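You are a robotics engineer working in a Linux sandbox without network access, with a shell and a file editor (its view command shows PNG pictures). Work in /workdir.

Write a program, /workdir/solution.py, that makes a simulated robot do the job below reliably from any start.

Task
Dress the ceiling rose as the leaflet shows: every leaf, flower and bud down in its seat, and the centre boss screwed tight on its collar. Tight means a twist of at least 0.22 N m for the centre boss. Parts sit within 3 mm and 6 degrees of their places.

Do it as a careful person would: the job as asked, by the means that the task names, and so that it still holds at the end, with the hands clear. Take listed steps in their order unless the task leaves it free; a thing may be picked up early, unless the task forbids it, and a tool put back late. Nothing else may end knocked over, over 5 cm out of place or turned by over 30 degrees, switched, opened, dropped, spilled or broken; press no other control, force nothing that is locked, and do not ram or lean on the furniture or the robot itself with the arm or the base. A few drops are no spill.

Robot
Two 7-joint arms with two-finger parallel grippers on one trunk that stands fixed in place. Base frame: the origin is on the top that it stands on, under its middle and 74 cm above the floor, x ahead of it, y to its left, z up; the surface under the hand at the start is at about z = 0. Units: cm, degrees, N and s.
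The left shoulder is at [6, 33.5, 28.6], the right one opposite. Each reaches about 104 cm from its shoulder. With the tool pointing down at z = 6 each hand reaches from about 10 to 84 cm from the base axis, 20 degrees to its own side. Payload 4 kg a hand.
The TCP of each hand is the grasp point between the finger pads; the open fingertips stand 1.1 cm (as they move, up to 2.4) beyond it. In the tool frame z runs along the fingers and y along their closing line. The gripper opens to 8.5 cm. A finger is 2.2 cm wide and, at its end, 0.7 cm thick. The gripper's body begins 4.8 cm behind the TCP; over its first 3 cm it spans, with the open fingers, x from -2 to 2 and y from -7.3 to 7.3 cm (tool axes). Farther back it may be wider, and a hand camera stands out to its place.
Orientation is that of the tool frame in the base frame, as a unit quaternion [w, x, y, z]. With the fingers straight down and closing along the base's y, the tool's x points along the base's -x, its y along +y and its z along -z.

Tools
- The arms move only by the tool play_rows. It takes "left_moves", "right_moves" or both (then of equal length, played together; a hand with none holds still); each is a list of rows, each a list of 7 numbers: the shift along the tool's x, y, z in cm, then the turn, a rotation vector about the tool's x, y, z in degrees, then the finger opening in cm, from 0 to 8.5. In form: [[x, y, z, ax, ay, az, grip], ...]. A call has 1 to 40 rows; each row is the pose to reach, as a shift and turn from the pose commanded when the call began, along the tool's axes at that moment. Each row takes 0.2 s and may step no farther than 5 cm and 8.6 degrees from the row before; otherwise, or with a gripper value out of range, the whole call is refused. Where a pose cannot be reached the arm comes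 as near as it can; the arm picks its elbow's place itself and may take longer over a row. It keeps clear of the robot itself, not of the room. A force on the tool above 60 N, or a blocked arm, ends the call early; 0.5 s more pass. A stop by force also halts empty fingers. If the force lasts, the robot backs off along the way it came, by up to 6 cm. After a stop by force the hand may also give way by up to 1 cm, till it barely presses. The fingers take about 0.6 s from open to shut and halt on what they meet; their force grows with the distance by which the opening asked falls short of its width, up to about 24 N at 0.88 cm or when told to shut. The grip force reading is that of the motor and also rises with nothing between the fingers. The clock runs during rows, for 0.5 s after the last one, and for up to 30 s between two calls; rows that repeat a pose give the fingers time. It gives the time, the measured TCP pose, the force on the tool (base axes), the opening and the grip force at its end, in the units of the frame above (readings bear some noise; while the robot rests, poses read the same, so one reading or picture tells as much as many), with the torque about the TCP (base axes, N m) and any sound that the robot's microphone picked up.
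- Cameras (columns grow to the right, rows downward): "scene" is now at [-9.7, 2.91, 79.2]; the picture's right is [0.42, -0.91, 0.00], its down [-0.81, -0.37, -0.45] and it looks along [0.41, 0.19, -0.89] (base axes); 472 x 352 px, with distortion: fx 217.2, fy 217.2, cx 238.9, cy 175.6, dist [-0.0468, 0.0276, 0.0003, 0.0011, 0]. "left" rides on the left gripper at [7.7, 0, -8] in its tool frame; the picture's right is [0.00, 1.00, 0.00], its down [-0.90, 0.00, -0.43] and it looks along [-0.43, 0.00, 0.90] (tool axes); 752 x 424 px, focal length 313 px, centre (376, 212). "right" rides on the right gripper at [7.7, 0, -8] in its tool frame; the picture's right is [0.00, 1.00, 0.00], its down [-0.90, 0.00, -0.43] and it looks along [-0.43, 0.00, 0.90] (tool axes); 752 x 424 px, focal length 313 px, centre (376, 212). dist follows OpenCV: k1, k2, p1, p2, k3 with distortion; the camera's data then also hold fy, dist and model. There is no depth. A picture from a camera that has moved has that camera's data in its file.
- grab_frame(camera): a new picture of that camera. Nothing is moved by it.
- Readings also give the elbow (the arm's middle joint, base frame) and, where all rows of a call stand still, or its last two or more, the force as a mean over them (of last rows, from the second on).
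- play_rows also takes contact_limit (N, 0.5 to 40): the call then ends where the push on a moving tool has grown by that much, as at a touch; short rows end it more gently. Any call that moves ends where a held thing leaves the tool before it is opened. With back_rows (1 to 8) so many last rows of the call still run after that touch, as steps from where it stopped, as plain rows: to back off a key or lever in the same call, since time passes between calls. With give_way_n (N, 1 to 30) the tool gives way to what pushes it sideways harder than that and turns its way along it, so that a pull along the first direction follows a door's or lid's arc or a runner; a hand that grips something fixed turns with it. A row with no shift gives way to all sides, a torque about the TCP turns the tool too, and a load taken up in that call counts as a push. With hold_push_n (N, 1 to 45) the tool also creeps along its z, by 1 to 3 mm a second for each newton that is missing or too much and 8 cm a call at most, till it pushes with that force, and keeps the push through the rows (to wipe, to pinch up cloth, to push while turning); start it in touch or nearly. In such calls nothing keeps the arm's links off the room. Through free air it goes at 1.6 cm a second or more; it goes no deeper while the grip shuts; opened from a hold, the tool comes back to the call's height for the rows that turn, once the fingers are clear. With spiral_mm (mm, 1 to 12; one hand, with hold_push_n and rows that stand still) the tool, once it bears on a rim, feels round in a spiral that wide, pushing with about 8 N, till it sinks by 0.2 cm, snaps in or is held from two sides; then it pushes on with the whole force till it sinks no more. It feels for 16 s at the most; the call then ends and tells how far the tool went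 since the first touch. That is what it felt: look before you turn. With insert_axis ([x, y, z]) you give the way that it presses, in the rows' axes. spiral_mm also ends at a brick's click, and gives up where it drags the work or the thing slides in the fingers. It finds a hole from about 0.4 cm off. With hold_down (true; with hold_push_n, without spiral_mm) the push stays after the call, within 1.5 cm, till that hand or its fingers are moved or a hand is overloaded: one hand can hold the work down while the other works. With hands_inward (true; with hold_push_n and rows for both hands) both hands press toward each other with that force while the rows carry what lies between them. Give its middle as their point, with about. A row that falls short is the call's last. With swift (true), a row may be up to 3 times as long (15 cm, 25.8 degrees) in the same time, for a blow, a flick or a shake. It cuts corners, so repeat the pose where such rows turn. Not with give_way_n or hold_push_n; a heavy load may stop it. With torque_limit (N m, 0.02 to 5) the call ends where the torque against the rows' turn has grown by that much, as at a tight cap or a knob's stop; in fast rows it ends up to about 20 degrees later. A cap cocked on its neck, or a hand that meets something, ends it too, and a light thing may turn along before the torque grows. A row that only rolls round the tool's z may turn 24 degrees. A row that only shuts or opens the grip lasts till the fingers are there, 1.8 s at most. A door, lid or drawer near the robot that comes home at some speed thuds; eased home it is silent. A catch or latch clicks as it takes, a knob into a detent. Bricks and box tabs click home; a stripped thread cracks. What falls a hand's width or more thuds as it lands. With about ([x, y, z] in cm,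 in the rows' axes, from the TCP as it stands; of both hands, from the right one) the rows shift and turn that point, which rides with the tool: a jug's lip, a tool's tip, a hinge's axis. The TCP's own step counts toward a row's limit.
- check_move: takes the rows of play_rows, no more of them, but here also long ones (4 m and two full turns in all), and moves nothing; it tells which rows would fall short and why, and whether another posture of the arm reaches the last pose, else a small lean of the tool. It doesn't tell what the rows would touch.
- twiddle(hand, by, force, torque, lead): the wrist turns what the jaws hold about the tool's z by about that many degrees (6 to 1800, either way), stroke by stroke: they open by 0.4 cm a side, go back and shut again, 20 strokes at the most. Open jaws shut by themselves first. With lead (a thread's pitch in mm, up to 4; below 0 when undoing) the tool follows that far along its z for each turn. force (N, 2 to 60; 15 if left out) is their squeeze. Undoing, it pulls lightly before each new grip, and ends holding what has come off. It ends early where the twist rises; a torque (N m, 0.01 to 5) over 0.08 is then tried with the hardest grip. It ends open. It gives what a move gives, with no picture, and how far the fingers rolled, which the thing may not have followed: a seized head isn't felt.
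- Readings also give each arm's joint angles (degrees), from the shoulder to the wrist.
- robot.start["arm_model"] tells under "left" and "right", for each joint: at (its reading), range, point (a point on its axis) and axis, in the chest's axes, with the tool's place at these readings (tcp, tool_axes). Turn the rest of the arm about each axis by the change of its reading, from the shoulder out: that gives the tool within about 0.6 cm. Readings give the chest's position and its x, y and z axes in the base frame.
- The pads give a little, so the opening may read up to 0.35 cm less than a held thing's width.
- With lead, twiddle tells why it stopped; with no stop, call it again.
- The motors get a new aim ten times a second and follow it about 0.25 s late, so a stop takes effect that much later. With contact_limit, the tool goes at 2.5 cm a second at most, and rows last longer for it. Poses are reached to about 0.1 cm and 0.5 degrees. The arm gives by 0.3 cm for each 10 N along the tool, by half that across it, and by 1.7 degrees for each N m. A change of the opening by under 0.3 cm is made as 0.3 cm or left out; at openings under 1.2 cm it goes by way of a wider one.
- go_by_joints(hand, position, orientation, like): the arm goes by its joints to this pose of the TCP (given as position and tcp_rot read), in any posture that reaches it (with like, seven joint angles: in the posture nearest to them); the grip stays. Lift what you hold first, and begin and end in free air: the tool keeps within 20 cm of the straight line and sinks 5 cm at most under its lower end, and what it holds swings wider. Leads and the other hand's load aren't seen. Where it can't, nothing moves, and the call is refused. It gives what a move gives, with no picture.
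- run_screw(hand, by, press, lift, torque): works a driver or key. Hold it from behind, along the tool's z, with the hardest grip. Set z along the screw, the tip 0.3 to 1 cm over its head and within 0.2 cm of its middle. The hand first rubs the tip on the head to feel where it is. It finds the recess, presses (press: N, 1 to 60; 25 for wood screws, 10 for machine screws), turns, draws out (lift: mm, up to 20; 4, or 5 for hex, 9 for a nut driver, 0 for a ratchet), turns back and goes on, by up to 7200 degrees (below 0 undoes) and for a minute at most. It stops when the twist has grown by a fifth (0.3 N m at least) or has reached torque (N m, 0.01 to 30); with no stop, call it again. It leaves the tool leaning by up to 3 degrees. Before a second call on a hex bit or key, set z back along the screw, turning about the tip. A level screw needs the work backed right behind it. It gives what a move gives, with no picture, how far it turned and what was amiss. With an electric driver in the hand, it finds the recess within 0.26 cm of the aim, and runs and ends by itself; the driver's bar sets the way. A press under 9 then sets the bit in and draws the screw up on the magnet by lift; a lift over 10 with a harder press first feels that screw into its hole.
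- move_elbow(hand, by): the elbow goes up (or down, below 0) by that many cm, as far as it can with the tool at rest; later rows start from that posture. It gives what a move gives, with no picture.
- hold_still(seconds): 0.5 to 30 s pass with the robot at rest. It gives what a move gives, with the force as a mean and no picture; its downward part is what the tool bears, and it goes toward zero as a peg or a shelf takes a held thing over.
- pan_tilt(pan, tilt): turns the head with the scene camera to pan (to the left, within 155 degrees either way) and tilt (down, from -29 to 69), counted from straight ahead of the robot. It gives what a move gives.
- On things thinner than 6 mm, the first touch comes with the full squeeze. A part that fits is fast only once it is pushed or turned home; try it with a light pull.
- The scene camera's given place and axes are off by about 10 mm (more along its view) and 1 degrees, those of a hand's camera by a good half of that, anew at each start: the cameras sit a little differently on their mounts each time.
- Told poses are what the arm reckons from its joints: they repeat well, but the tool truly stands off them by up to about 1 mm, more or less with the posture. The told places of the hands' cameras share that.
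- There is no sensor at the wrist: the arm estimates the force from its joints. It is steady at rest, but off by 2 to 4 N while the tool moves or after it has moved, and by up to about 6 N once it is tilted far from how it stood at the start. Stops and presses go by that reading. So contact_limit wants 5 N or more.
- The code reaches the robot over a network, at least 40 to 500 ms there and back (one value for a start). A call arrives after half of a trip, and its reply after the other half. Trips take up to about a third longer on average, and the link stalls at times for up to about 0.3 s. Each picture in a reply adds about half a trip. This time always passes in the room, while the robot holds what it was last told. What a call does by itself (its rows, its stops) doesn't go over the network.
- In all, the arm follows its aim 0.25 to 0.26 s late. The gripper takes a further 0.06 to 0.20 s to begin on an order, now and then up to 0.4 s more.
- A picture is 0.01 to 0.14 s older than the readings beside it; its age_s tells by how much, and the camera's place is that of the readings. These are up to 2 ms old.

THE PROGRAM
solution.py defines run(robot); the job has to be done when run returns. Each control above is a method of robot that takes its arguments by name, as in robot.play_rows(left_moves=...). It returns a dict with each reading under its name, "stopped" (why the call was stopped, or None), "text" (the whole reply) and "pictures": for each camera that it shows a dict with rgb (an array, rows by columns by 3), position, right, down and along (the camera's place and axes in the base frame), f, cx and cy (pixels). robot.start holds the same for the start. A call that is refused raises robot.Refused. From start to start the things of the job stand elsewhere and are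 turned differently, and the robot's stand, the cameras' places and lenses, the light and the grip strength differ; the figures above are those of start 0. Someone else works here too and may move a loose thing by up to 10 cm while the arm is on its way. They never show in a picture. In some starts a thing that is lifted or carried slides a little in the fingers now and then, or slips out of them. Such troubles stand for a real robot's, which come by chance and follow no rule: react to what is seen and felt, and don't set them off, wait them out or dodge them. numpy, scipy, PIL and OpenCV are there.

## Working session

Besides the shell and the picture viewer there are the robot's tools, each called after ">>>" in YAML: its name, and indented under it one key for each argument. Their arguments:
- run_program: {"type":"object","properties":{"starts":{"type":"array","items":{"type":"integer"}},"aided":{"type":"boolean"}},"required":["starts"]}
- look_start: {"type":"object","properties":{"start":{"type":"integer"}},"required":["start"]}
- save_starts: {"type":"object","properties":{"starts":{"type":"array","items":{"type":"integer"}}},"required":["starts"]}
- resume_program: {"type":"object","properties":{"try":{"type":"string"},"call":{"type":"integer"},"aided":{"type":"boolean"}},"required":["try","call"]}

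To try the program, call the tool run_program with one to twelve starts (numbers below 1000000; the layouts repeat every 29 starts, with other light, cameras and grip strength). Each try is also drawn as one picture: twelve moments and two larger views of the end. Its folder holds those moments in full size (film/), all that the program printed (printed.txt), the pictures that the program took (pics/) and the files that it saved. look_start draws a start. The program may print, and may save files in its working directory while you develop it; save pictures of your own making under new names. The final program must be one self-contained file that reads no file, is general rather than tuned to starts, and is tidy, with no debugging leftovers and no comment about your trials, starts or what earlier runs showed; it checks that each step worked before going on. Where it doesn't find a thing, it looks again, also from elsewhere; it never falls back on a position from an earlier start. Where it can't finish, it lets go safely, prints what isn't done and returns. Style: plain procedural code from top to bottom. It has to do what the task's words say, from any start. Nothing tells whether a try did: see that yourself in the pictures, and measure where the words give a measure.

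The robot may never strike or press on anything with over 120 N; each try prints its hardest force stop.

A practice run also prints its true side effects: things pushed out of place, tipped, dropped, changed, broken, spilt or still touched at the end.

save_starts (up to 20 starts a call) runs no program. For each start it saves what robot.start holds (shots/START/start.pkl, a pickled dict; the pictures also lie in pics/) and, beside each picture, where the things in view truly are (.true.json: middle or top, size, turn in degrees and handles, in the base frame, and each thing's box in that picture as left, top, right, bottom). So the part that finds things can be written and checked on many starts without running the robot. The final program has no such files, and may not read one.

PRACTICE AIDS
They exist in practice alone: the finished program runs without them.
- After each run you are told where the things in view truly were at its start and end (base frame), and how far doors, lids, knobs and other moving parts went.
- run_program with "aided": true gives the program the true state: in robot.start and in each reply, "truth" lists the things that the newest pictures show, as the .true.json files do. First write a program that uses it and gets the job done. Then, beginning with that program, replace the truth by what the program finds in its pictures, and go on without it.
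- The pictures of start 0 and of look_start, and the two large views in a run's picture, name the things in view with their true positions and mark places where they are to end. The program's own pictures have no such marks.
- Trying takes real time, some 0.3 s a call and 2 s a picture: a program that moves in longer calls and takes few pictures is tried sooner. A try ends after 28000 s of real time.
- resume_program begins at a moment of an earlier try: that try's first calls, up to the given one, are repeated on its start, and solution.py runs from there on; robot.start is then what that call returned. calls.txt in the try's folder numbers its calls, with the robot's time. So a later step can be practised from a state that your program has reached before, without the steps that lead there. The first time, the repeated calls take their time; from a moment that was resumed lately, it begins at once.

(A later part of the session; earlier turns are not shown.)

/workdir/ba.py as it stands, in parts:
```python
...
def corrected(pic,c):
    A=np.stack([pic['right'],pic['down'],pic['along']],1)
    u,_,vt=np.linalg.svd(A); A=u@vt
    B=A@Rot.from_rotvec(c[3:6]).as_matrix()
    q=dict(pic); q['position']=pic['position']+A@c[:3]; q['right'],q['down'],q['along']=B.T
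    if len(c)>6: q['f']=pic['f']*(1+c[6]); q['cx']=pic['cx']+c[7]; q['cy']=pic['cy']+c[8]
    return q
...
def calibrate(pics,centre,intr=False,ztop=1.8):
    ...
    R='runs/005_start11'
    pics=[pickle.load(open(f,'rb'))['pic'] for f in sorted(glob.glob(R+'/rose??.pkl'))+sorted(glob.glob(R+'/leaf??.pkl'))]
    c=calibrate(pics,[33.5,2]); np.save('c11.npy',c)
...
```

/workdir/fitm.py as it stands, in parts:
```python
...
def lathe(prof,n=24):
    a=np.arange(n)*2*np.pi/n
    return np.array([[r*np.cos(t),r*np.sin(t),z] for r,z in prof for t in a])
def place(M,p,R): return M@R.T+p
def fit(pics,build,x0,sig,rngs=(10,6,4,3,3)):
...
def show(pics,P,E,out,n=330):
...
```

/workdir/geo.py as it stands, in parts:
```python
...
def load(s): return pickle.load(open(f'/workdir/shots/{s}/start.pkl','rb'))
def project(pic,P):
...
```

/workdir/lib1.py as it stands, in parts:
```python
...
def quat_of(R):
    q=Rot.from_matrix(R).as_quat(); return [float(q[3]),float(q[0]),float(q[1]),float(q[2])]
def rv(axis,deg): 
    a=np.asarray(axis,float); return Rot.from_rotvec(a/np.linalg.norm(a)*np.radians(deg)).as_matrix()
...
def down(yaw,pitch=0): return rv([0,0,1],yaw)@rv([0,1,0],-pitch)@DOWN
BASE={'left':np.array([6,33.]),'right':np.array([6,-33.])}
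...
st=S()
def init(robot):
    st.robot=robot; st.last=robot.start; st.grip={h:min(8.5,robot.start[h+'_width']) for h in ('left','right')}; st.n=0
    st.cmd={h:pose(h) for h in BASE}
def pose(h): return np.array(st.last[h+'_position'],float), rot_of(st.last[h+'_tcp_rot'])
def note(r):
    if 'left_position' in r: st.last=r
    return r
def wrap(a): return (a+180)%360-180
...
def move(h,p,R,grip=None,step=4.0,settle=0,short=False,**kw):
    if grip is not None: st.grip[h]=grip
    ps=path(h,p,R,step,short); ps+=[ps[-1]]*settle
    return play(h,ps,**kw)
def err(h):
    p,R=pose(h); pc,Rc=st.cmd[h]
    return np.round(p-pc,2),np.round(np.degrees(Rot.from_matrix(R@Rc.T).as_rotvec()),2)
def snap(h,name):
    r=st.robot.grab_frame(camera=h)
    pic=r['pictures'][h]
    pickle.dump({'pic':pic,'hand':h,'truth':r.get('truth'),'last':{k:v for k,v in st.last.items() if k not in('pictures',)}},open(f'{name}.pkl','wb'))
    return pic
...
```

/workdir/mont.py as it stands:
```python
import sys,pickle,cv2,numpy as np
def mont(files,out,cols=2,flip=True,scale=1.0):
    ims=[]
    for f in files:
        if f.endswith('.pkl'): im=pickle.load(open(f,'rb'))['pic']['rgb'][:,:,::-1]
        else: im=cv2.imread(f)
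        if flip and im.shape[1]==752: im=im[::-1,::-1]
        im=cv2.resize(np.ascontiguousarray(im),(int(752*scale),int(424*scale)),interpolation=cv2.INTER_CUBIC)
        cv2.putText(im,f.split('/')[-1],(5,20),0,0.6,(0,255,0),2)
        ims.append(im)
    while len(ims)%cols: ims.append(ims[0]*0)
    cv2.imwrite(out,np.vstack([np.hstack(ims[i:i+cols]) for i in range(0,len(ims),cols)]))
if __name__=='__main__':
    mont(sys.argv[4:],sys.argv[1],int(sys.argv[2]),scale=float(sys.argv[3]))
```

```bash
cd /workdir; sed 's/array//g' runs/006_start11/printed.txt | head -24 | cut -c1-170; cat > lib2.py <<'E'
SHOULDER={'left':np.array([6,33.,28.57]),'right':np.array([6,-33.,28.57])}
SIGN={'left':np.array([-1,1,1,1,1,1,1.]),'right':np.array([1,1,-1,1,-1,1,-1.])}
L1,L2,L3=42.08,31.44,30.95
def Rz(d):
    c,s=np.cos(np.radians(d)),np.sin(np.radians(d)); return np.array([[c,-s,0],[s,c,0],[0,0,1]])
def Ry(d):
    c,s=np.cos(np.radians(d)),np.sin(np.radians(d)); return np.array([[c,0,s],[0,1,0],[-s,0,c]])
def zyz(M):
    return np.degrees([np.arctan2(M[1,2],M[0,2]),np.arccos(np.clip(M[2,2],-1,1)),np.arctan2(M[2,1],-M[2,0])])
def flip(a): return np.array([wrap(a[0]+180),-a[1],wrap(a[2]+180)])
def fk(h,q):
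    q=np.asarray(q)*SIGN[h]
    A=Rz(q[0])@Ry(q[1])@Rz(q[2]); B=A@Ry(q[3]); C=B@Rz(q[4])@Ry(q[5])@Rz(q[6]+180)
    return SHOULDER[h]+L1*A[:,2]+L2*B[:,2]+L3*C[:,2],C
def postures(h,p,R):
    w=np.asarray(p)-L3*R[:,2]-SHOULDER[h]; d=np.linalg.norm(w)
    if not 24.6<d<72.8: return []
    j4=np.degrees(np.arccos((d*d-L1*L1-L2*L2)/(2*L1*L2)))
    up=np.degrees(np.arccos((d*d+L1*L1-L2*L2)/(2*L1*d)))
    a=np.degrees(np.arctan2(w[1],w[0]))
    A0=Rz(a)@Ry(np.degrees(np.arccos(w[2]/d))-up)
    out=[]
    for sw in (0,-10,10,-20,20,-30,30,-45,45):
        A=rv(w,sw)@A0; s=zyz(A)
        if sw==0: s=np.array([a,np.degrees(np.arccos(w[2]/d))-up,0])
        elif abs(wrap(s[0]-a))>90: s=flip(s)
        wr=zyz((A@Ry(j4)).T@R@Rz(180))
        for b in (wr,flip(wr)):
            q=np.r_[s,j4,b]
            over=np.abs(q)-[170,120,170,146,170,112,168]
            if over.max()<0:
                out.append(((sw/30)**2+(q[4]/100)**2+(np.maximum(0,over+[20,10,20,6,30,10,30])**2).sum()/400,q*SIGN[h]))
    return sorted(out,key=lambda o:o[0])
def joints(h,p,R):
    ps=postures(h,p,R)
    if not ps: print('no posture',p); return None
    q=ps[0][1]; t=st.last['t']
    try: r=note(st.robot.go_by_joints(hand=h,position=[float(v) for v in p],orientation=quat_of(R),like=[float(v) for v in q]))
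    except st.robot.Refused as e: print('REFUSED',e,np.round(q)); return None
    st.cmd[h]=(np.array(p,float),R)
    print('  joints',np.round(q),st.last[h+'_joint angles'],'dt',round(st.last['t']-t,1),r['stopped'],*err(h))
    return r
def view(h,target,yaw,pitch,dist,name,off=12):
    R=down(yaw,pitch)
    a=np.radians(25.5-off); d=R@np.array([-np.sin(a),0,np.cos(a)])
    p=np.array(target,float)-d*dist-R@np.array([7.7,0,-8])
    if p[2]<13:
        move(h,st.cmd[h][0]*[1,1,0]+[0,0,15],st.cmd[h][1],short=True)
        if joints(h,p*[1,1,0]+[0,0,15],R) is None: return
    elif joints(h,p,R) is None: return
    move(h,p,R,settle=3,short=True)
    snap(h,name)
E
cat lib1.py lib2.py > solution.py; cat >> solution.py <<'E'
def run(robot):
    init(robot)
    for h in BASE: print(fk(h,st.last[h+'_joint angles']),pose(h))
    r=joints('left',[40,50,30],down(180)); print(r['text'])
    h='right'
    c=[34,0,2]
    i=0
    for yaw,pitch,dist in [(0,0,32),(0,0,20),(0,25,20),(-60,0,20),(-60,-25,24),(-120,0,20),(-120,25,20),(180,0,20),(180,-20,24),(120,0,20)]:
        view(h,c,yaw,pitch,dist,f'rose{i:02d}'); i+=1
    for name,c in [('flower',[40.9,-20.7,1]),('bud',[44.9,-34.7,1.3])]:
        i=0
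        for yaw,pitch,dist in [(50,35,14),(90,35,14),(90,0,13),(135,20,13),(180,0,13),(225,-10,14),(270,35,14),(270,0,13),(315,35,14)]:
            view(h,c,yaw,pitch,dist,f'{name}{i:02d}',off=5); i+=1
    move(h,st.cmd[h][0]+[0,0,8],st.cmd[h][1],short=True)
    joints(h,[45,-20,20],down(-20,30))
    move(h,[54,-24,13],down(-15,40),settle=3,short=True); snap(h,'panel')
    move(h,[40,-20,20],down(-30,0),short=True)
    joints(h,[22,-12,18],down(150,35)); snap(h,'mast0')
    joints(h,[20,-2,22],down(180,35)); snap(h,'mast1')
    joints(h,[36,-14,22],down(90,50))
    for i,(yaw,g) in enumerate([(90,8.5),(90,4.0),(0,4.0),(0,1.8)]):
        joints('left',[36,10,14],down(yaw))
        move('left',[36,10,14],down(yaw),grip=g,settle=4); snap(h,f'hand{i}')
    r=note(robot.move_elbow(hand='left',by=-10)); print(r['text'])
    r=note(robot.move_elbow(hand='left',by=30)); print(r['text'])
E
```

```text
rose00 [34.2  0.  25.1] (([-0.03, -0.05, -0.05]), ([ 0.11, -0.  , -0.11])) [9.6, 34.0, -64.7, 91.3, 31.5, 75.0, 101.1]
rose01 [37.   0.  13.4] (([-0.04, -0.05, -0.01]), ([ 0.  ,  0.  , -0.11])) [12.6, 43.6, -56.3, 98.8, 41.1, 60.7, 96.8]
rose02 [31.9  0.  13.7] (([-0.01,  0.03, -0.02]), ([ 0.05,  0.18, -0.22])) [38.6, 30.2, -40.9, 119.1, 62.6, 50.2, 57.7]
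rose03 [35.5 -2.6 13.4] (([-0.02,  0.04, -0.03]), ([-0.2 ,  0.11,  0.1 ])) [18.2, 34.3, -41.0, 104.3, 27.9, 52.2, 48.1]
rose04 [38.2 -7.3 15. ] (([-0.01, -0.01, -0.02]), ([-0.25,  0.1 , -0.07])) [-16.7, 42.0, -58.1, 107.1, 13.5, 46.9, 77.8]
rose05 [32.5 -2.6 13.4] (([-0.03, -0.01,  0.  ]), ([ 0.02, -0.26, -0.1 ])) [31.7, 27.6, -23.7, 109.1, 15.2, 46.3, -3.7]
rose06 [35.   1.8 13.7] (([-0.05,  0.01,  0.08]), ([ 0.07,  0.1 , -0.17])) [42.3, 49.0, -19.8, 71.6, 15.1, 87.1, -3.3]
rose07 [31.   0.  13.4] (([-0.03, -0.03,  0.03]), ([-0.34,  0.23, -0.11])) [47.7, 27.0, -7.0, 107.0, 4.3, 46.6, -56.9]
rose08 [26.8  0.  15.7] (([-0.03,  0.01,  0.04]), ([-0.04, -0.04,  0.23])) [82.2, 19.0, 12.2, 119.8, 24.9, 37.6, -90.0]
rose09 [32.5  2.6 13.4] (([-0.  ,  0.02,  0.01]), ([-0.06, -0.1 , -0.  ])) [63.4, 29.9, 14.5, 102.0, -9.3, 49.3, -104.6]
STOPPED None ['row 20 (row 20: joint 6, 7 at its end (1 is at the shoulder); short by 0.2 cm and 4.0 degrees)']
STOPPED None ['row 1 (row 1: joint 6, 7 at its end (1 is at the shoulder); short by 0.4 cm and 7.0 degrees)']
flower00 [ 41.1 -20.6   6.2] (([0., 0., 0.]), ([0., 0., 0.])) [84.4, 80.7, 125.7, 114.2, -64.5, 117.3, -175.3]
STOPPED None ['row 1 (row 1: joint 6, 7 at its end (1 is at the shoulder); short by 0.4 cm and 7.0 degrees)']
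flower01 [ 40.9 -20.5   6.2] (([0., 0., 0.]), ([0., 0., 0.])) [84.1, 80.5, 125.6, 114.5, -64.6, 117.4, -175.2]
STOPPED None ['row 1 (row 1: joint 6, 7 at its end (1 is at the shoulder); short by 0.5 cm and 8.0 degrees)']
flower02 [ 40.9 -17.6   5.2] (([0., 0., 0.]), ([0., 0., 0.])) [84.0, 80.6, 125.6, 114.7, -64.6, 117.3, -175.5]
STOPPED None ['row 1 (row 1: joint 6, 7 at its end (1 is at the shoulder); short by 0.5 cm and 7.0 degrees)']
flower03 [ 39.8 -19.6   6. ] (([0., 0., 0.]), ([0., 0., 0.])) [83.9, 80.5, 125.6, 114.8, -64.5, 117.2, -175.3]
STOPPED None ['row 1 (row 1: joint 6, 7 at its end (1 is at the shoulder); short by 0.8 cm and 7.0 degrees)']
flower04 [ 37.8 -20.7   5.2] (([0., 0., 0.]), ([0., 0., 0.])) [83.8, 80.7, 125.6, 115.0, -64.5, 117.2, -175.5]
STOPPED None ['row 1 (row 1: joint 6, 7 at its end (1 is at the shoulder); short by 1.1 cm and 6.0 degrees)']
flower05 [ 38.2 -23.4   4.6] (([0., 0., 0.]), ([0., 0., 0.])) [83.6, 80.7, 125.6, 115.4, -64.4, 117.0, -175.4]
STOPPED None ['row 1 (row 1: joint 6, 7 at its end (1 is at the shoulder); short by 1.2 cm and 5.0 degrees)']
```

>>> run_program:
  starts: [11]
  aided: true

```text
start 11: the program ran to its end; ended at 239 s after 127 calls; force stops 0; side effects: none; picture: runs/007_start11/film.png
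truly, at the start (base frame, cm): plaster leaf middle [10.2, 5.5, 1.0], turned -179.0 degrees; plaster flower middle [34.0, -24.7, 1.0], turned -86.0 degrees; plaster bud middle [22.7, -42.2, 1.3], turned -118.0 degrees; plaster leaf middle [29.1, 34.9, 1.0], turned -6.0 degrees; plaster flower middle [33.1, -34.8, 1.0], turned -62.0 degrees; plaster bud middle [24.9, -37.9, 1.3], turned -61.0 degrees; plaster flower middle [40.9, -20.7, 1.0], turned -159.0 degrees; plaster bud middle [45.1, -28.9, 1.3], turned -14.0 degrees; plaster leaf middle [35.4, 24.1, 1.0], turned -59.0 degrees; plaster flower middle [13.1, -25.6, 1.0], turned -146.0 degrees; plaster bud middle [44.9, -34.7, 1.3], turned -173.0 degrees; plaster leaf middle [50.1, 39.6, 1.0], turned -120.0 degrees; plaster flower middle [30.7, -18.3, 1.0], turned 156.0 degrees; plaster bud middle [49.3, -21.7, 1.3], turned -106.0 degrees; plaster leaf middle [14.3, 21.7, 1.0], turned 23.0 degrees; plaster flower middle [10.5, -13.0, 1.0], turned -39.0 degrees
truly, at the end (base frame, cm): plaster leaf middle [10.2, 5.5, 1.0], turned -179.0 degrees; plaster flower middle [34.0, -24.7, 1.0], turned -86.0 degrees; plaster bud middle [22.7, -42.2, 1.3], turned -118.0 degrees; plaster leaf middle [29.1, 34.9, 1.0], turned -6.0 degrees; plaster flower middle [33.1, -34.8, 1.0], turned -62.0 degrees; plaster bud middle [24.9, -37.9, 1.3], turned -61.0 degrees; plaster leaf middle [13.0, 44.0, 1.0], turned -64.0 degrees; plaster flower middle [40.9, -20.7, 1.0], turned -159.0 degrees; plaster bud middle [45.1, -28.9, 1.3], turned -14.0 degrees; plaster leaf middle [35.4, 24.1, 1.0], turned -59.0 degrees; plaster flower middle [13.1, -25.6, 1.0], turned -146.0 degrees; plaster bud middle [44.9, -34.7, 1.3], turned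 -173.0 degrees; plaster leaf middle [50.1, 39.6, 1.0], turned -120.0 degrees; plaster flower middle [30.7, -18.3, 1.0], turned 156.0 degrees; plaster bud middle [49.3, -21.7, 1.3], turned -106.0 degrees; plaster leaf middle [14.3, 21.7, 1.0], turned 23.0 degrees
08 -0.01 -0.17]
  joints [ 21.  20.  -0. 122. -30.  65. -32.] [21.4, 20.0, 0.8, 122.2, -29.6, 65.1, -31.1] dt 8.9 None [ 0.   -0.05 -0.03] [0.09 0.01 0.22]
  joints [ 44.  27.  -0. 100. -24.  81. -35.] [43.6, 27.0, -1.0, 99.5, -23.4, 80.6, -35.0] dt 2.0 None [-0.02  0.06 -0.04] [ 0.03 -0.2   0.11]
  joints [ -9.  19.  -0. 129. -60.  61. -37.] [-8.6, 18.7, 0.7, 128.8, -59.4, 61.7, -37.0] dt 3.5 None [-0.01  0.    0.04] [ 0.01 -0.    0.  ]
  joints [ 37.  22.   0. 114.   0.  44.  53.] [35.9, 22.4, -2.0, 113.6, 1.3, 44.1, 51.2] dt 3.6 None [ 0.01 -0.01 -0.04] [ 0.24 -0.08  0.16]
  joints [ 37.  22.   0. 114.   0.  44.  53.] [35.8, 22.3, -2.1, 113.6, 1.3, 44.1, 51.2] dt 1.1 None [0.04 0.   0.  ] [ 0.08 -0.08  0.16]
  joints [ 37.  22.   0. 114.   0.  44. 143.] [33.6, 22.4, -4.6, 113.6, 2.3, 44.0, 140.6] dt 5.6 None [ 0.02  0.02 -0.01] [-0.11  0.   -0.11]
  joints [ 37.  22.   0. 114.   0.  44. 143.] [33.6, 22.4, -4.6, 113.6, 2.3, 44.0, 140.5] dt 1.1 None [ 0.02  0.02 -0.01] [-0.11  0.   -0.11]
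t: 235.9
left_position: [36.03, 10.03, 13.96]
left_tcp_rot: [-0.001, 0.0, 1.0, -0.001]
left_ft_force: [0.9, 1.4, 0.0]
left_ft_torque: [-0.25, 0.19, -0.04]
left_width: 1.79
left_grasp_force: 0.1
left_joint angles: [-9.1, 47.1, -76.0, 112.2, 51.5, 65.0, 91.3]
left_elbow: [35.8, 38.79, 57.71]
right_position: [35.99, -13.98, 22.04]
right_tcp_rot: [-0.298, 0.642, -0.641, -0.299]
right_ft_force: [-0.3, 1.8, -3.3]
right_ft_torque: [0.22, 0.06, -0.14]
right_width: 8.51
right_grasp_force: 0.0
right_joint angles: [-8.5, 18.7, 0.7, 128.8, -59.4, 61.7, -37.0]
right_elbow: [19.29, -35.51, 68.39]
chest position: [0.0, 0.01, 28.58]
chest axes: [[1.0, 0.0, 0.0], [0.0, 1.0, 0.0], [0.0, 0.0, 1.0]]
head pan, tilt: [3.5, 66.0]
t: 238.7
left_position: [36.02, 10.02, 13.99]
left_tcp_rot: [0.0, 0.001, 1.0, -0.001]
left_ft_force: [2.1, -0.2, 0.5]
left_ft_torque: [0.06, 0.31, -0.1]
left_width: 1.79
left_grasp_force: 0.0
left_joint angles: [23.3, 23.6, -18.3, 113.2, 10.2, 44.6, 132.6]
left_elbow: [21.6, 26.88, 67.2]
left hand out of reach, approached as far as the arm can: row 1
right_position: [35.99, -13.98, 22.03]
right_tcp_rot: [-0.298, 0.642, -0.64, -0.299]
right_ft_force: [-0.2, 1.8, -3.3]
right_ft_torque: [0.21, 0.06, -0.16]
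right_width: 8.51
right_grasp_force: 0.1
right_joint angles: [-8.5, 18.7, 0.7, 128.8, -59.4, 61.7, -37.0]
right_elbow: [19.29, -35.51, 68.39]
chest position: [0.0, 0.01, 28.58]
chest axes: [[1.0, 0.0, 0.0], [0.0, 1.0, 0.0], [0.0, 0.0, 1.0]]
head pan, tilt: [3.5, 66.0]
```

```bash
cd /workdir; sed 's/array//g' runs/007_start11/printed.txt | cut -c1-190 | head -70; R=runs/007_start11; python3 mont.py v/a.png 2 1.3 $R/hand?.pkl $R/mast?.pkl $R/panel.pkl $R/flower02.pkl
```

```text
(([46.24132374,  5.93919679, 36.09877449]), ([[-0.99999486, -0.00160393,  0.00277709],
       [-0.00160824,  0.9999975 , -0.00155064],
       [-0.0027746 , -0.00155509, -0.99999494]])) (([45.62,  6.19, 36.42]), ([[-0.999996  , -0.00199799,  0.00200199],
       [-0.00200199,  0.999996  , -0.00199799],
       [-0.00199799, -0.00200199, -0.999996  ]]))
(([ 47.82139532, -28.36727142,  33.58994054]), ([[-9.99998661e-01,  1.61866371e-03,  2.40607134e-04],
       [ 1.61898296e-03,  9.99997802e-01,  1.33262497e-03],
       [-2.38449534e-04,  1.33301273e-03, -9.99999083e-01]])) (([ 46.39, -28.37,  34.24]), ([[-0.999996  ,  0.00199799,  0.00200199],
       [ 0.00200199,  0.999996  ,  0.00199799],
       [-0.00199799,  0.00200199, -0.999996  ]]))
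  joints [-27.  11.   0.  96.   0.  73.  27.] [-24.6, 10.7, 2.5, 95.9, -0.3, 73.4, 27.1] dt 6.2 None [0.01 0.03 0.  ] [ 0.23 -0.    0.11]
t: 6.2
left_position: [40.01, 50.03, 30.0]
left_tcp_rot: [-0.002, 1.0, 0.001, 0.0]
left_ft_force: [0.6, 0.1, -0.3]
left_ft_torque: [-0.23, 0.0, -0.03]
left_width: 8.51
left_grasp_force: 0.1
left_joint angles: [-24.6, 10.7, 2.5, 95.9, -0.3, 73.4, 27.1]
left_elbow: [12.89, 36.71, 69.89]
right_position: [46.39, -28.37, 34.24]
right_tcp_rot: [0.001, 0.001, 1.0, 0.001]
right_ft_force: [0.1, -0.1, 0.0]
right_ft_torque: [0.0, 0.0, 0.02]
right_width: 8.51
right_grasp_force: 0.2
right_joint angles: [-40.6, 31.2, -78.9, 83.4, 30.5, 89.8, 143.3]
right_elbow: [21.49, -47.59, 64.91]
chest position: [0.0, 0.01, 28.58]
chest axes: [[1.0, 0.0, 0.0], [0.0, 1.0, 0.0], [0.0, 0.0, 1.0]]
head pan, tilt: [3.5, 66.0]
  joints [ 49.  20.  -0.  93.  -0.  67. 131.] [48.6, 20.1, -1.2, 92.3, 0.6, 67.7, 130.3] dt 4.7 None [-0.03 -0.    0.03] [-0.23  0.    0.23]
  joints [ 47.  31.  -0. 100.  -0.  50. 133.] [45.2, 30.8, -2.2, 99.6, 1.6, 49.9, 132.0] dt 2.0 None [ 0.02  0.02 -0.04] [-0.34  0.11  0.11]
  joints [ 69.  24.  -0. 120.  44.  35.  75.] [68.3, 23.7, -0.3, 120.1, 43.7, 34.7, 75.1] dt 4.1 None [0.02 0.03 0.01] [ 0.14  0.18 -0.09]
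  joints [ 46.  27.  -0. 106.  -0.  47.  74.] [43.6, 27.6, -2.7, 105.6, 1.5, 46.8, 72.9] dt 3.3 None [ 0.02  0.04 -0.02] [ 0.16  0.04 -0.1 ]
  joints [ 20.  28.  -0. 109. -32.  53. 121.] [18.6, 27.9, -2.2, 108.5, -30.6, 52.1, 120.4] dt 3.5 None [0.05 0.01 0.02] [ 0.22 -0.07  0.11]
  joints [ 49.  25.  -0. 110.  -0.  45.  11.] [48.7, 25.5, 0.0, 109.2, 0.0, 45.5, 11.5] dt 6.5 None [0.04 0.02 0.05] [-0.16  0.04  0.16]
  joints [52. 47. -0. 72.  3. 85.  7.] [52.4, 47.3, 0.3, 72.1, 3.1, 85.5, 6.9] dt 3.1 None [-0.01  0.05  0.01] [ 0.09  0.11 -0.08]
  joints [ 53.  26.  -0. 108.  -0.  46. -53.] [53.6, 26.5, 1.2, 107.5, -0.6, 46.1, -52.2] dt 4.1 None [ 0.   -0.07 -0.03] [-0.23  0.   -0.11]
  joints [ 73.  19.  -0. 120.  31.  40. -97.] [73.3, 19.0, 0.8, 119.5, 30.5, 39.4, -95.8] dt 3.3 None [-0.01 -0.02 -0.  ] [-0.15 -0.04  0.21]
  joints [  53.   30.   -0.  102.   -0.   49. -113.] [54.6, 29.4, 1.9, 102.0, -1.4, 48.4, -112.1] dt 2.7 None [-0.01  0.04  0.01] [ 0.1  -0.06 -0.1 ]
  joints [ -4.  15.  -0. 142. -88.  28. -43.] [-3.7, 14.9, 1.6, 142.1, -87.8, 28.7, -42.8] dt 5.2 None [-0.01 -0.04 -0.01] [ 0.09 -0.03  0.13]
  joints [-10.  25.  -0. 121. -47.  51. -44.] [-10.6, 25.4, -0.9, 121.1, -46.1, 50.5, -44.9] dt 6.5 None [ 0.    0.02 -0.03] [-0.26  0.02 -0.08]
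  joints [  24.   22.   -0.  112.   -0.   46. -114.] [25.7, 21.6, 2.7, 112.3, -1.5, 46.3, -112.0] dt 4.3 None [ 0.01  0.   -0.02] [0.   0.16 0.08]
  joints [  8.  27.  -0. 107. -19.  59. -42.] [7.7, 27.3, -0.5, 107.0, -18.1, 59.4, -42.2] dt 4.4 None [ 0.02  0.01 -0.05] [-0.18  0.04 -0.13]
  joints [ 21.  17.  -0. 119.  -0.  43. -21.] [20.2, 17.3, -1.0, 119.2, 0.5, 43.5, -21.5] dt 1.9 None [ 0.02  0.02 -0.05] [0.   0.11 0.  ]
  joints [ 12.  12.  -0. 128. -10.  32.  42.] [10.0, 12.4, -1.6, 127.9, -10.0, 31.6, 41.7] dt 4.0 None [ 0.02 -0.01  0.04] [ 0.02 -0.18  0.09]
  joints [ 41.  36.  -0. 100.  27.  71.  34.] [40.7, 35.6, -0.6, 100.0, 27.3, 71.3, 33.7] dt 2.9 None [-0.03  0.01 -0.04] [0.1  0.18 0.03]
  joints [ 15.  19.  -0. 116.  -0.  45.  75.] [13.3, 19.5, -1.5, 115.6, 0.7, 45.2, 74.9] dt 2.9 None [-0.02 -0.03  0.01] [-0.08  0.24  0.08]
  joints [ 49.  24.  -0. 125.  51.  48.  45.] [47.8, 23.8, -1.4, 124.2, 51.0, 48.1, 45.4] dt 3.4 None [0.02 0.02 0.03] [ 0.01  0.2  -0.16]
  joints [-30.  22.  -0. 128. -60.  41. -49.] [-28.8, 21.8, 2.3, 128.4, -60.7, 41.6, -48.0] dt 6.5 None [-0.07 -0.02  0.03] [-0.06  0.02  0.12]
  joints [-27.  33.  -0. 105. -35.  64. -41.] [-27.5, 33.2, 0.0, 105.3, -34.4, 64.3, -40.9] dt 2.1 None [-0.03  0.03 -0.05] [0.15 0.18 0.23]
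  joints [  2.  22.  -0. 111.  -0.  47. -92.] [1.7, 22.5, -0.5, 110.6, 0.4, 47.1, -92.5] dt 3.4 None [0.08 0.01 0.02] [-0.24  0.24  0.  ]
  joints [-10.  32.  -0.  99. -12.  67. -28.] [-10.4, 31.7, -0.2, 98.7, -12.2, 66.8, -28.4] dt 4.1 None [ 0.04  0.01 -0.03] [ 0.02 -0.04 -0.17]
  joints [ -3.  19.  -0. 116.  -0.  45.   3.] [-3.2, 19.0, 0.0, 116.5, -0.3, 44.4, 3.6] dt 2.5 None [ 0.01 -0.03  0.01] [ 0.23 -0.11  0.23]
  joints [-14.  17.  -0. 121. -14.  38.  70.] [-14.7, 17.2, -0.4, 120.8, -14.1, 37.7, 69.9] dt 4.2 None [-0.03 -0.03 -0.01] [ 0.11 -0.01 -0.26]
  joints [ 23.  32.  -0. 108.  37.  61.  42.] [23.2, 31.6, 0.4, 108.1, 36.6, 61.1, 43.2] dt 3.4 None [ 0.03 -0.03 -0.01] [0.2  0.13 0.13]
  joints [ -7.  23.  -0. 110.  -0.  47.  97.] [-7.6, 22.8, -0.7, 110.1, 0.6, 47.3, 96.7] dt 3.7 None [0.01 0.02 0.01] [-0.16  0.16  0.16]
  joints [ 24.  19.  -0. 134.  71.  35.  49.] [24.0, 19.0, 1.0, 133.4, 69.9, 34.0, 49.6] dt 4.4 None [-0.04 -0.01  0.03] [ 0.25  0.11 -0.2 ]
  joints [ 67.  15.  36. 124.  32.  29. 100.] [66.4, 13.6, 35.6, 125.2, 34.0, 29.3, 99.2] dt 3.5 None [-0.02  0.01 -0.03] [-0.08 -0.01 -0.17]
  joints [ 21.  20.  -0. 122. -30.  65. -32.] [21.4, 20.0, 0.8, 122.2, -29.6, 65.1, -31.1] dt 8.9 None [ 0.   -0.05 -0.03] [0.09 0.01 0.22]
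  joints [ 44.  27.  -0. 100. -24.  81. -35.] [43.6, 27.0, -1.0, 99.5, -23.4, 80.6, -35.0] dt 2.0 None [-0.02  0.06 -0.04] [ 0.03 -0.2   0.11]
  joints [ -9.  19.  -0. 129. -60.  61. -37.] [-8.6, 18.7, 0.7, 128.8, -59.4, 61.7, -37.0] dt 3.5 None [-0.01  0.    0.04] [ 0.01 -0.    0.  ]
  joints [ 37.  22.   0. 114.   0.  44.  53.] [35.9, 22.4, -2.0, 113.6, 1.3, 44.1, 51.2] dt 3.6 None [ 0.01 -0.01 -0.04] [ 0.24 -0.08  0.16]
  joints [ 37.  22.   0. 114.   0.  44.  53.] [35.8, 22.3, -2.1, 113.6, 1.3, 44.1, 51.2] dt 1.1 None [0.04 0.   0.  ] [ 0.08 -0.08  0.16]
  joints [ 37.  22.   0. 114.   0.  44. 143.] [33.6, 22.4, -4.6, 113.6, 2.3, 44.0, 140.6] dt 5.6 None [ 0.02  0.02 -0.01] [-0.11  0.   -0.11]
  joints [ 37.  22.   0. 114.   0.  44. 143.] [33.6, 22.4, -4.6, 113.6, 2.3, 44.0, 140.5] dt 1.1 None [ 0.02  0.02 -0.01] [-0.11  0.   -0.11]
t: 235.9
left_position: [36.03, 10.03, 13.96]
left_tcp_rot: [-0.001, 0.0, 1.0, -0.001]
```

View /workdir/v/a.png

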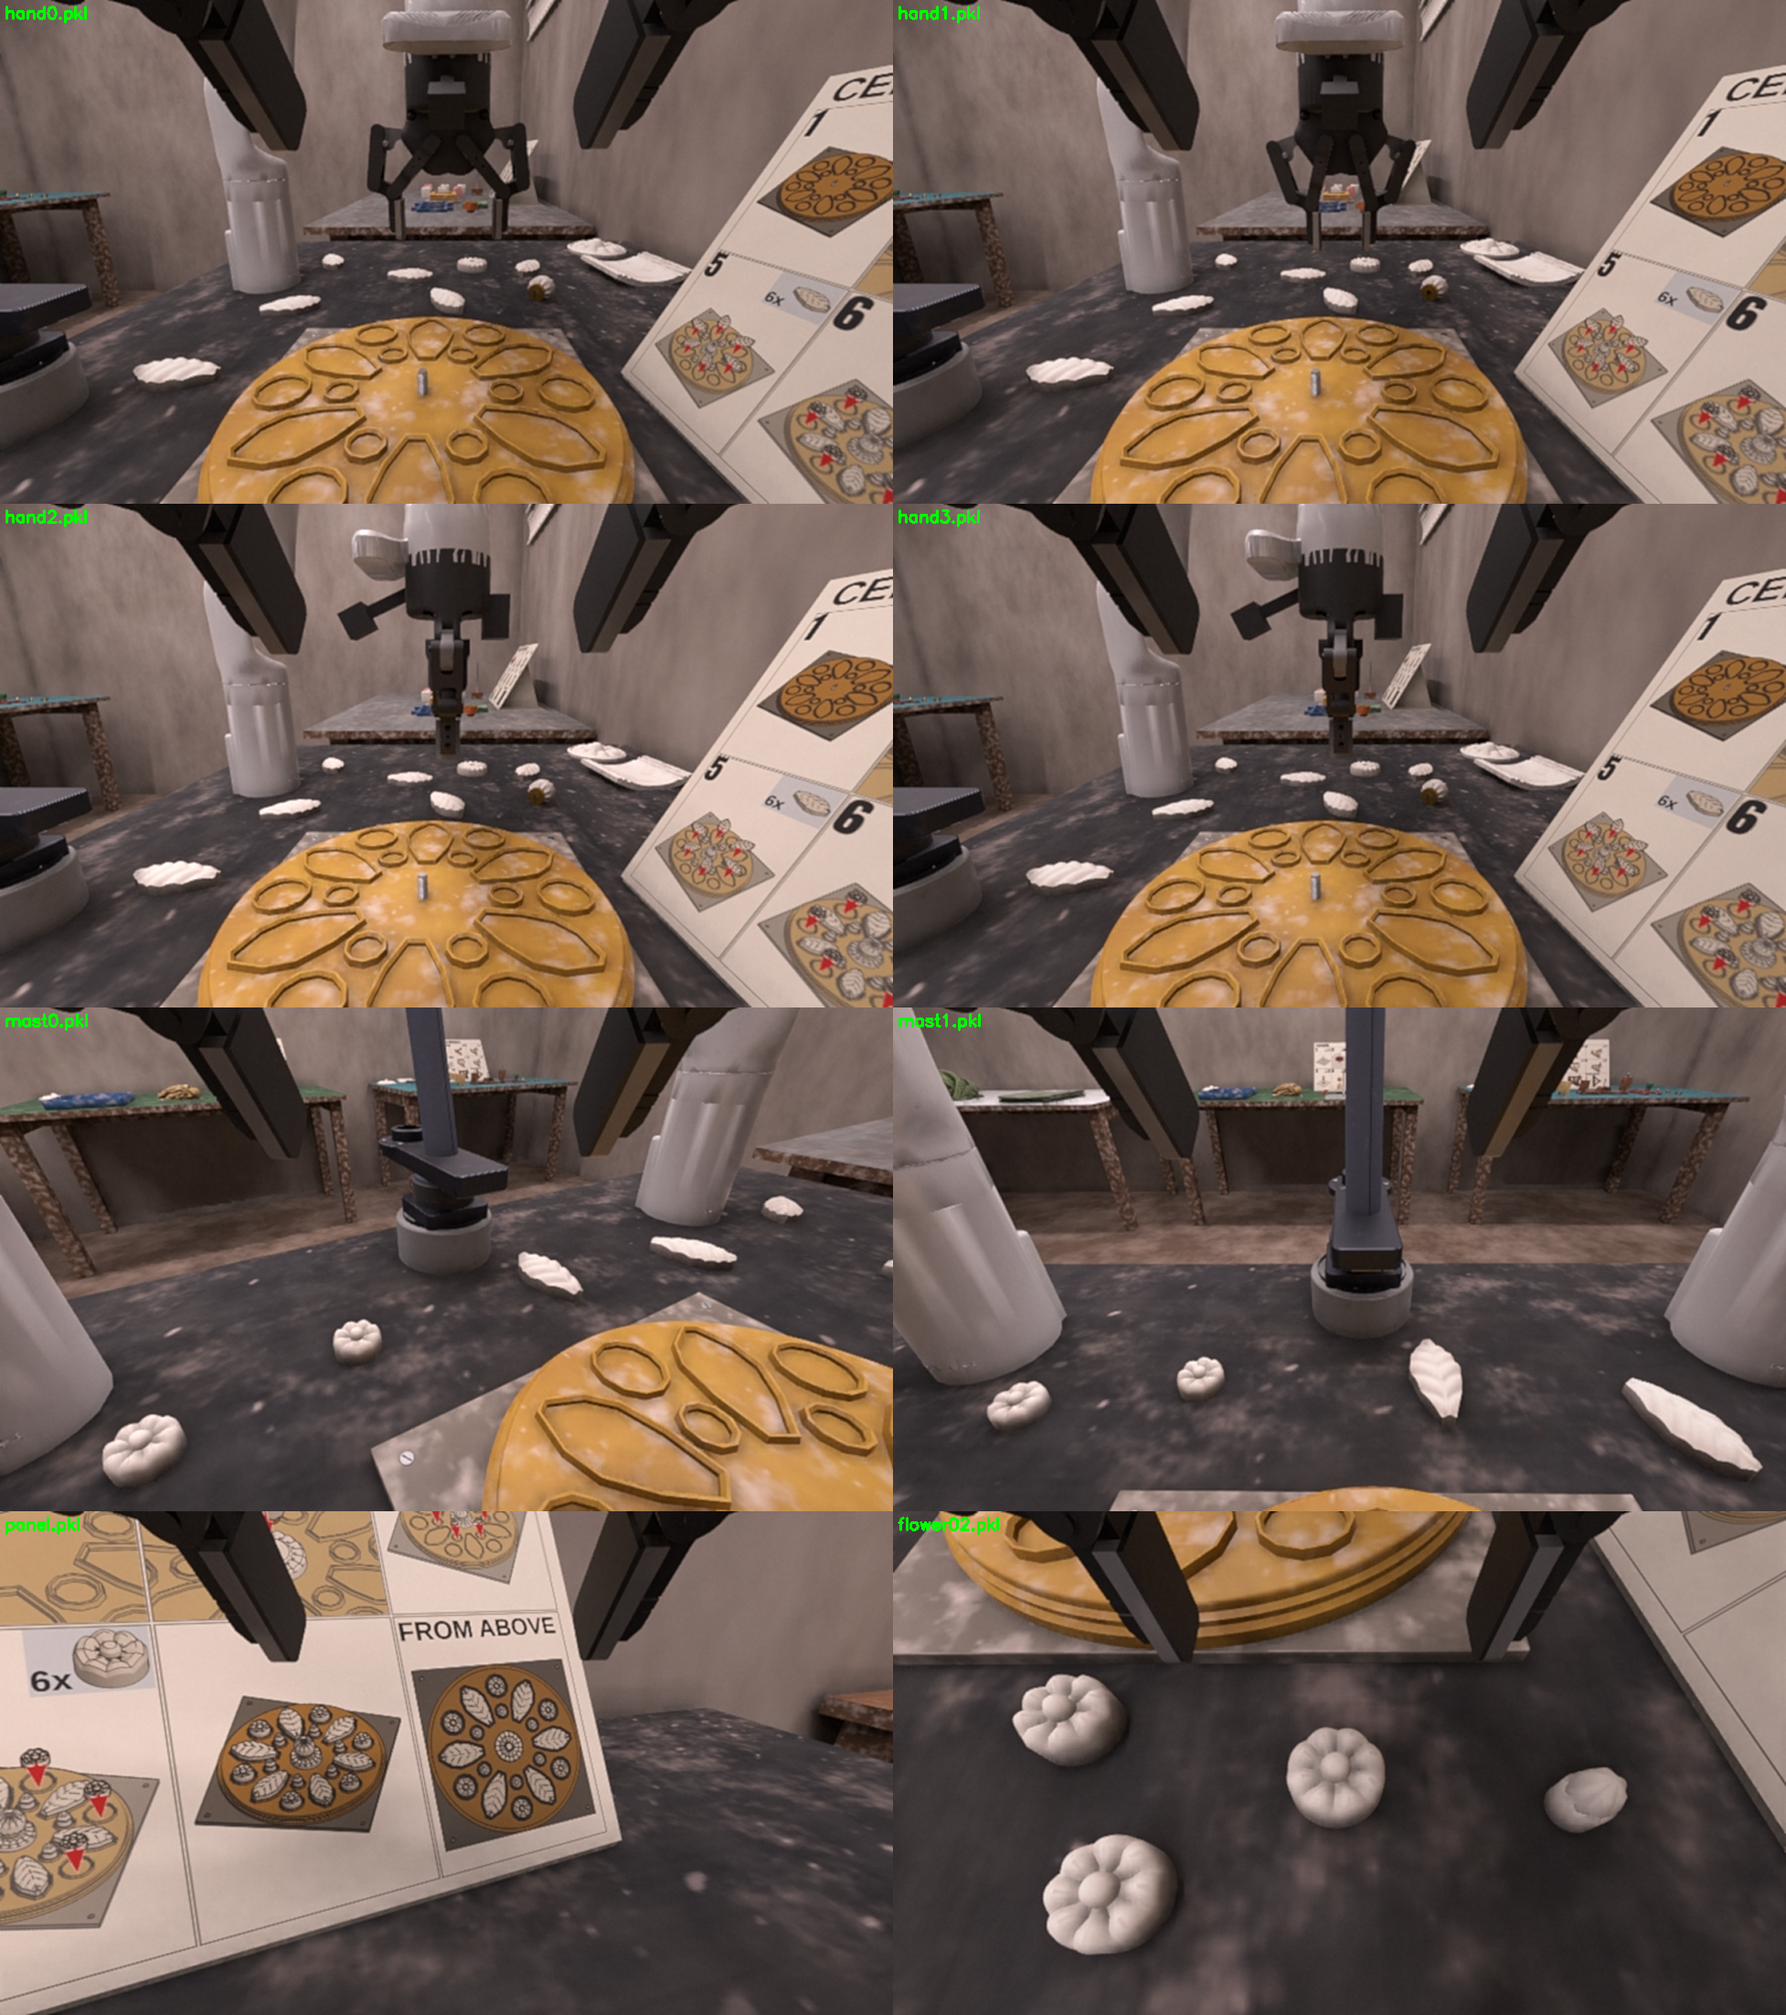

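```bash
cd /workdir; export OMP_NUM_THREADS=1; cat > t.py <<'E'
from fitm import *
np.set_printoptions(precision=3,suppress=True,linewidth=200)
R='runs/007_start11'
raw=[pickle.load(open(f,'rb'))['pic'] for f in sorted(glob.glob(R+'/rose??.pkl'))]
c=calibrate(raw,[34,0],ztop=2.5); np.save('c11r.npy',c)
def get(name): return [corrected(pickle.load(open(f,'rb'))['pic'],c) for f in sorted(glob.glob(R+f'/{name}*.pkl'))]
pics=get('flower')
def flower(x): return place(lathe([(x[3],0),(x[4],x[5]),(x[6],x[7]),(x[8],x[9])],32),x[:3],np.eye(3))
x,E=fit(pics,flower,[40.9,-20.7,0,1.7,1.7,1.1,1.4,1.6,.3,2.0],[1,1,.1]+[.2]*7); print(x); show(pics,flower(x),E,'v/flower.png')
pics=get('bud')
def bud(x): return place(lathe([(x[3],0),(x[4],x[5]),(x[6],x[7]),(x[8],x[9]),(x[10],x[11])],32),x[:3],np.eye(3))
x,E=fit(pics,bud,[44.9,-34.7,0,.9,.9,1.1,.75,1.8,.4,2.35,.05,2.6],[1,1,.1]+[.2]*9); print(x); show(pics,bud(x),E,'v/bud.png')
cv2.imwrite('v/a.png',np.vstack([cv2.imread(f'v/{n}.png') for n in ('flower','bud')]))
ims=[]
for p in get('hand')[:3]:
    X,Z=np.meshgrid(np.arange(-12,12,.04)+36,np.arange(21,-4,-.04)+14)
    uv=project(p,np.stack([X,X*0+10,Z],-1)).astype('f4'); im=cv2.remap(p['rgb'],uv[...,0],uv[...,1],cv2.INTER_CUBIC)
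    im=(255*(im/255.)**.55).astype('u1')
    for k in range(-12,12,2): cv2.line(im,(int((k+12)/.04),0),(int((k+12)/.04),999),(0,160,0),1); cv2.putText(im,str(k),(int((k+12)/.04),12),0,.4,(255,255,0))
    for k in range(-4,21,2): cv2.line(im,(0,int((21-k)/.04)),(999,int((21-k)/.04)),(0,160,0),1); cv2.putText(im,str(k),(0,int((21-k)/.04)),0,.4,(255,255,0))
    ims.append(im[:,:,::-1])
top=np.hstack(ims); ims=[]
for p,ax in zip(get('mast')+get('hand')[:1],'yyx'):
    X,Z=np.meshgrid(np.arange(-12,12,.04),np.arange(21,-4,-.04))
    uv=np.nan_to_num(project(p,np.stack([X,X*0,Z] if ax=='x' or not ims else [X*0,X,Z],-1)),nan=-9).astype('f4'); im=cv2.remap(p['rgb'],uv[...,0],uv[...,1],cv2.INTER_CUBIC)
    im=(255*(im/255.)**.55).astype('u1')
    for k in range(-12,12,2): cv2.line(im,(int((k+12)/.04),0),(int((k+12)/.04),999),(0,160,0),1); cv2.putText(im,str(k),(int((k+12)/.04),12),0,.4,(255,255,0))
    for k in range(-4,21,2): cv2.line(im,(0,int((21-k)/.04)),(999,int((21-k)/.04)),(0,160,0),1); cv2.putText(im,str(k),(0,int((21-k)/.04)),0,.4,(255,255,0))
    ims.append(im[:,:,::-1])
cv2.imwrite('v/b.png',np.vstack([top,np.hstack(ims)]))
E
python3 t.py
```

```text
602 [-0.364 -0.838 -0.08 ] [-0.223  0.753  0.195] [] med res 0.2458527057976312
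  z table [-0.261 -0.16  -0.043] 7 z rose [2.359 2.433 2.481 2.58  2.709] 123
948 [-0.369 -0.825 -0.069] [-0.185  0.79   0.122] [] med res 0.2062262416234546
  z table [-0.19  -0.133 -0.078] 39 z rose [2.424 2.452 2.488 2.572 2.725] 143
946 [-0.368 -0.822 -0.064] [-0.174  0.792  0.108] [] med res 0.20444111639393725
  z table [-0.203 -0.132 -0.071] 39 z rose [2.428 2.455 2.492 2.577 2.704] 141
0 90 [-0.22  0.08] 0.23
1 99 [ 0.15 -0.1 ] 0.19
2 82 [0.05 0.08] 0.24
3 95 [-0.01  0.06] 0.17
4 112 [-0.06 -0.06] 0.15
5 73 [-0.17 -0.1 ] 0.26
6 69 [ 0.07 -0.22] 0.3
7 109 [-0.04 -0.02] 0.2
8 120 [0.14 0.01] 0.19
9 97 [-0.02  0.14] 0.2
res 0.4624937033847516 [78, 74, 80, 74, 80, 76, 67, 79, 79]
[ 40.876 -20.721  -0.053   1.704   1.714   1.069   1.561   1.439   0.3     2.   ]
res 0.2909360470536768 [80, 64, 78, 75, 80, 78, 77, 80, 80]
[ 44.847 -34.72   -0.035   0.904   0.919   1.109   0.738   1.765   0.599   2.091   0.214   2.469]
```

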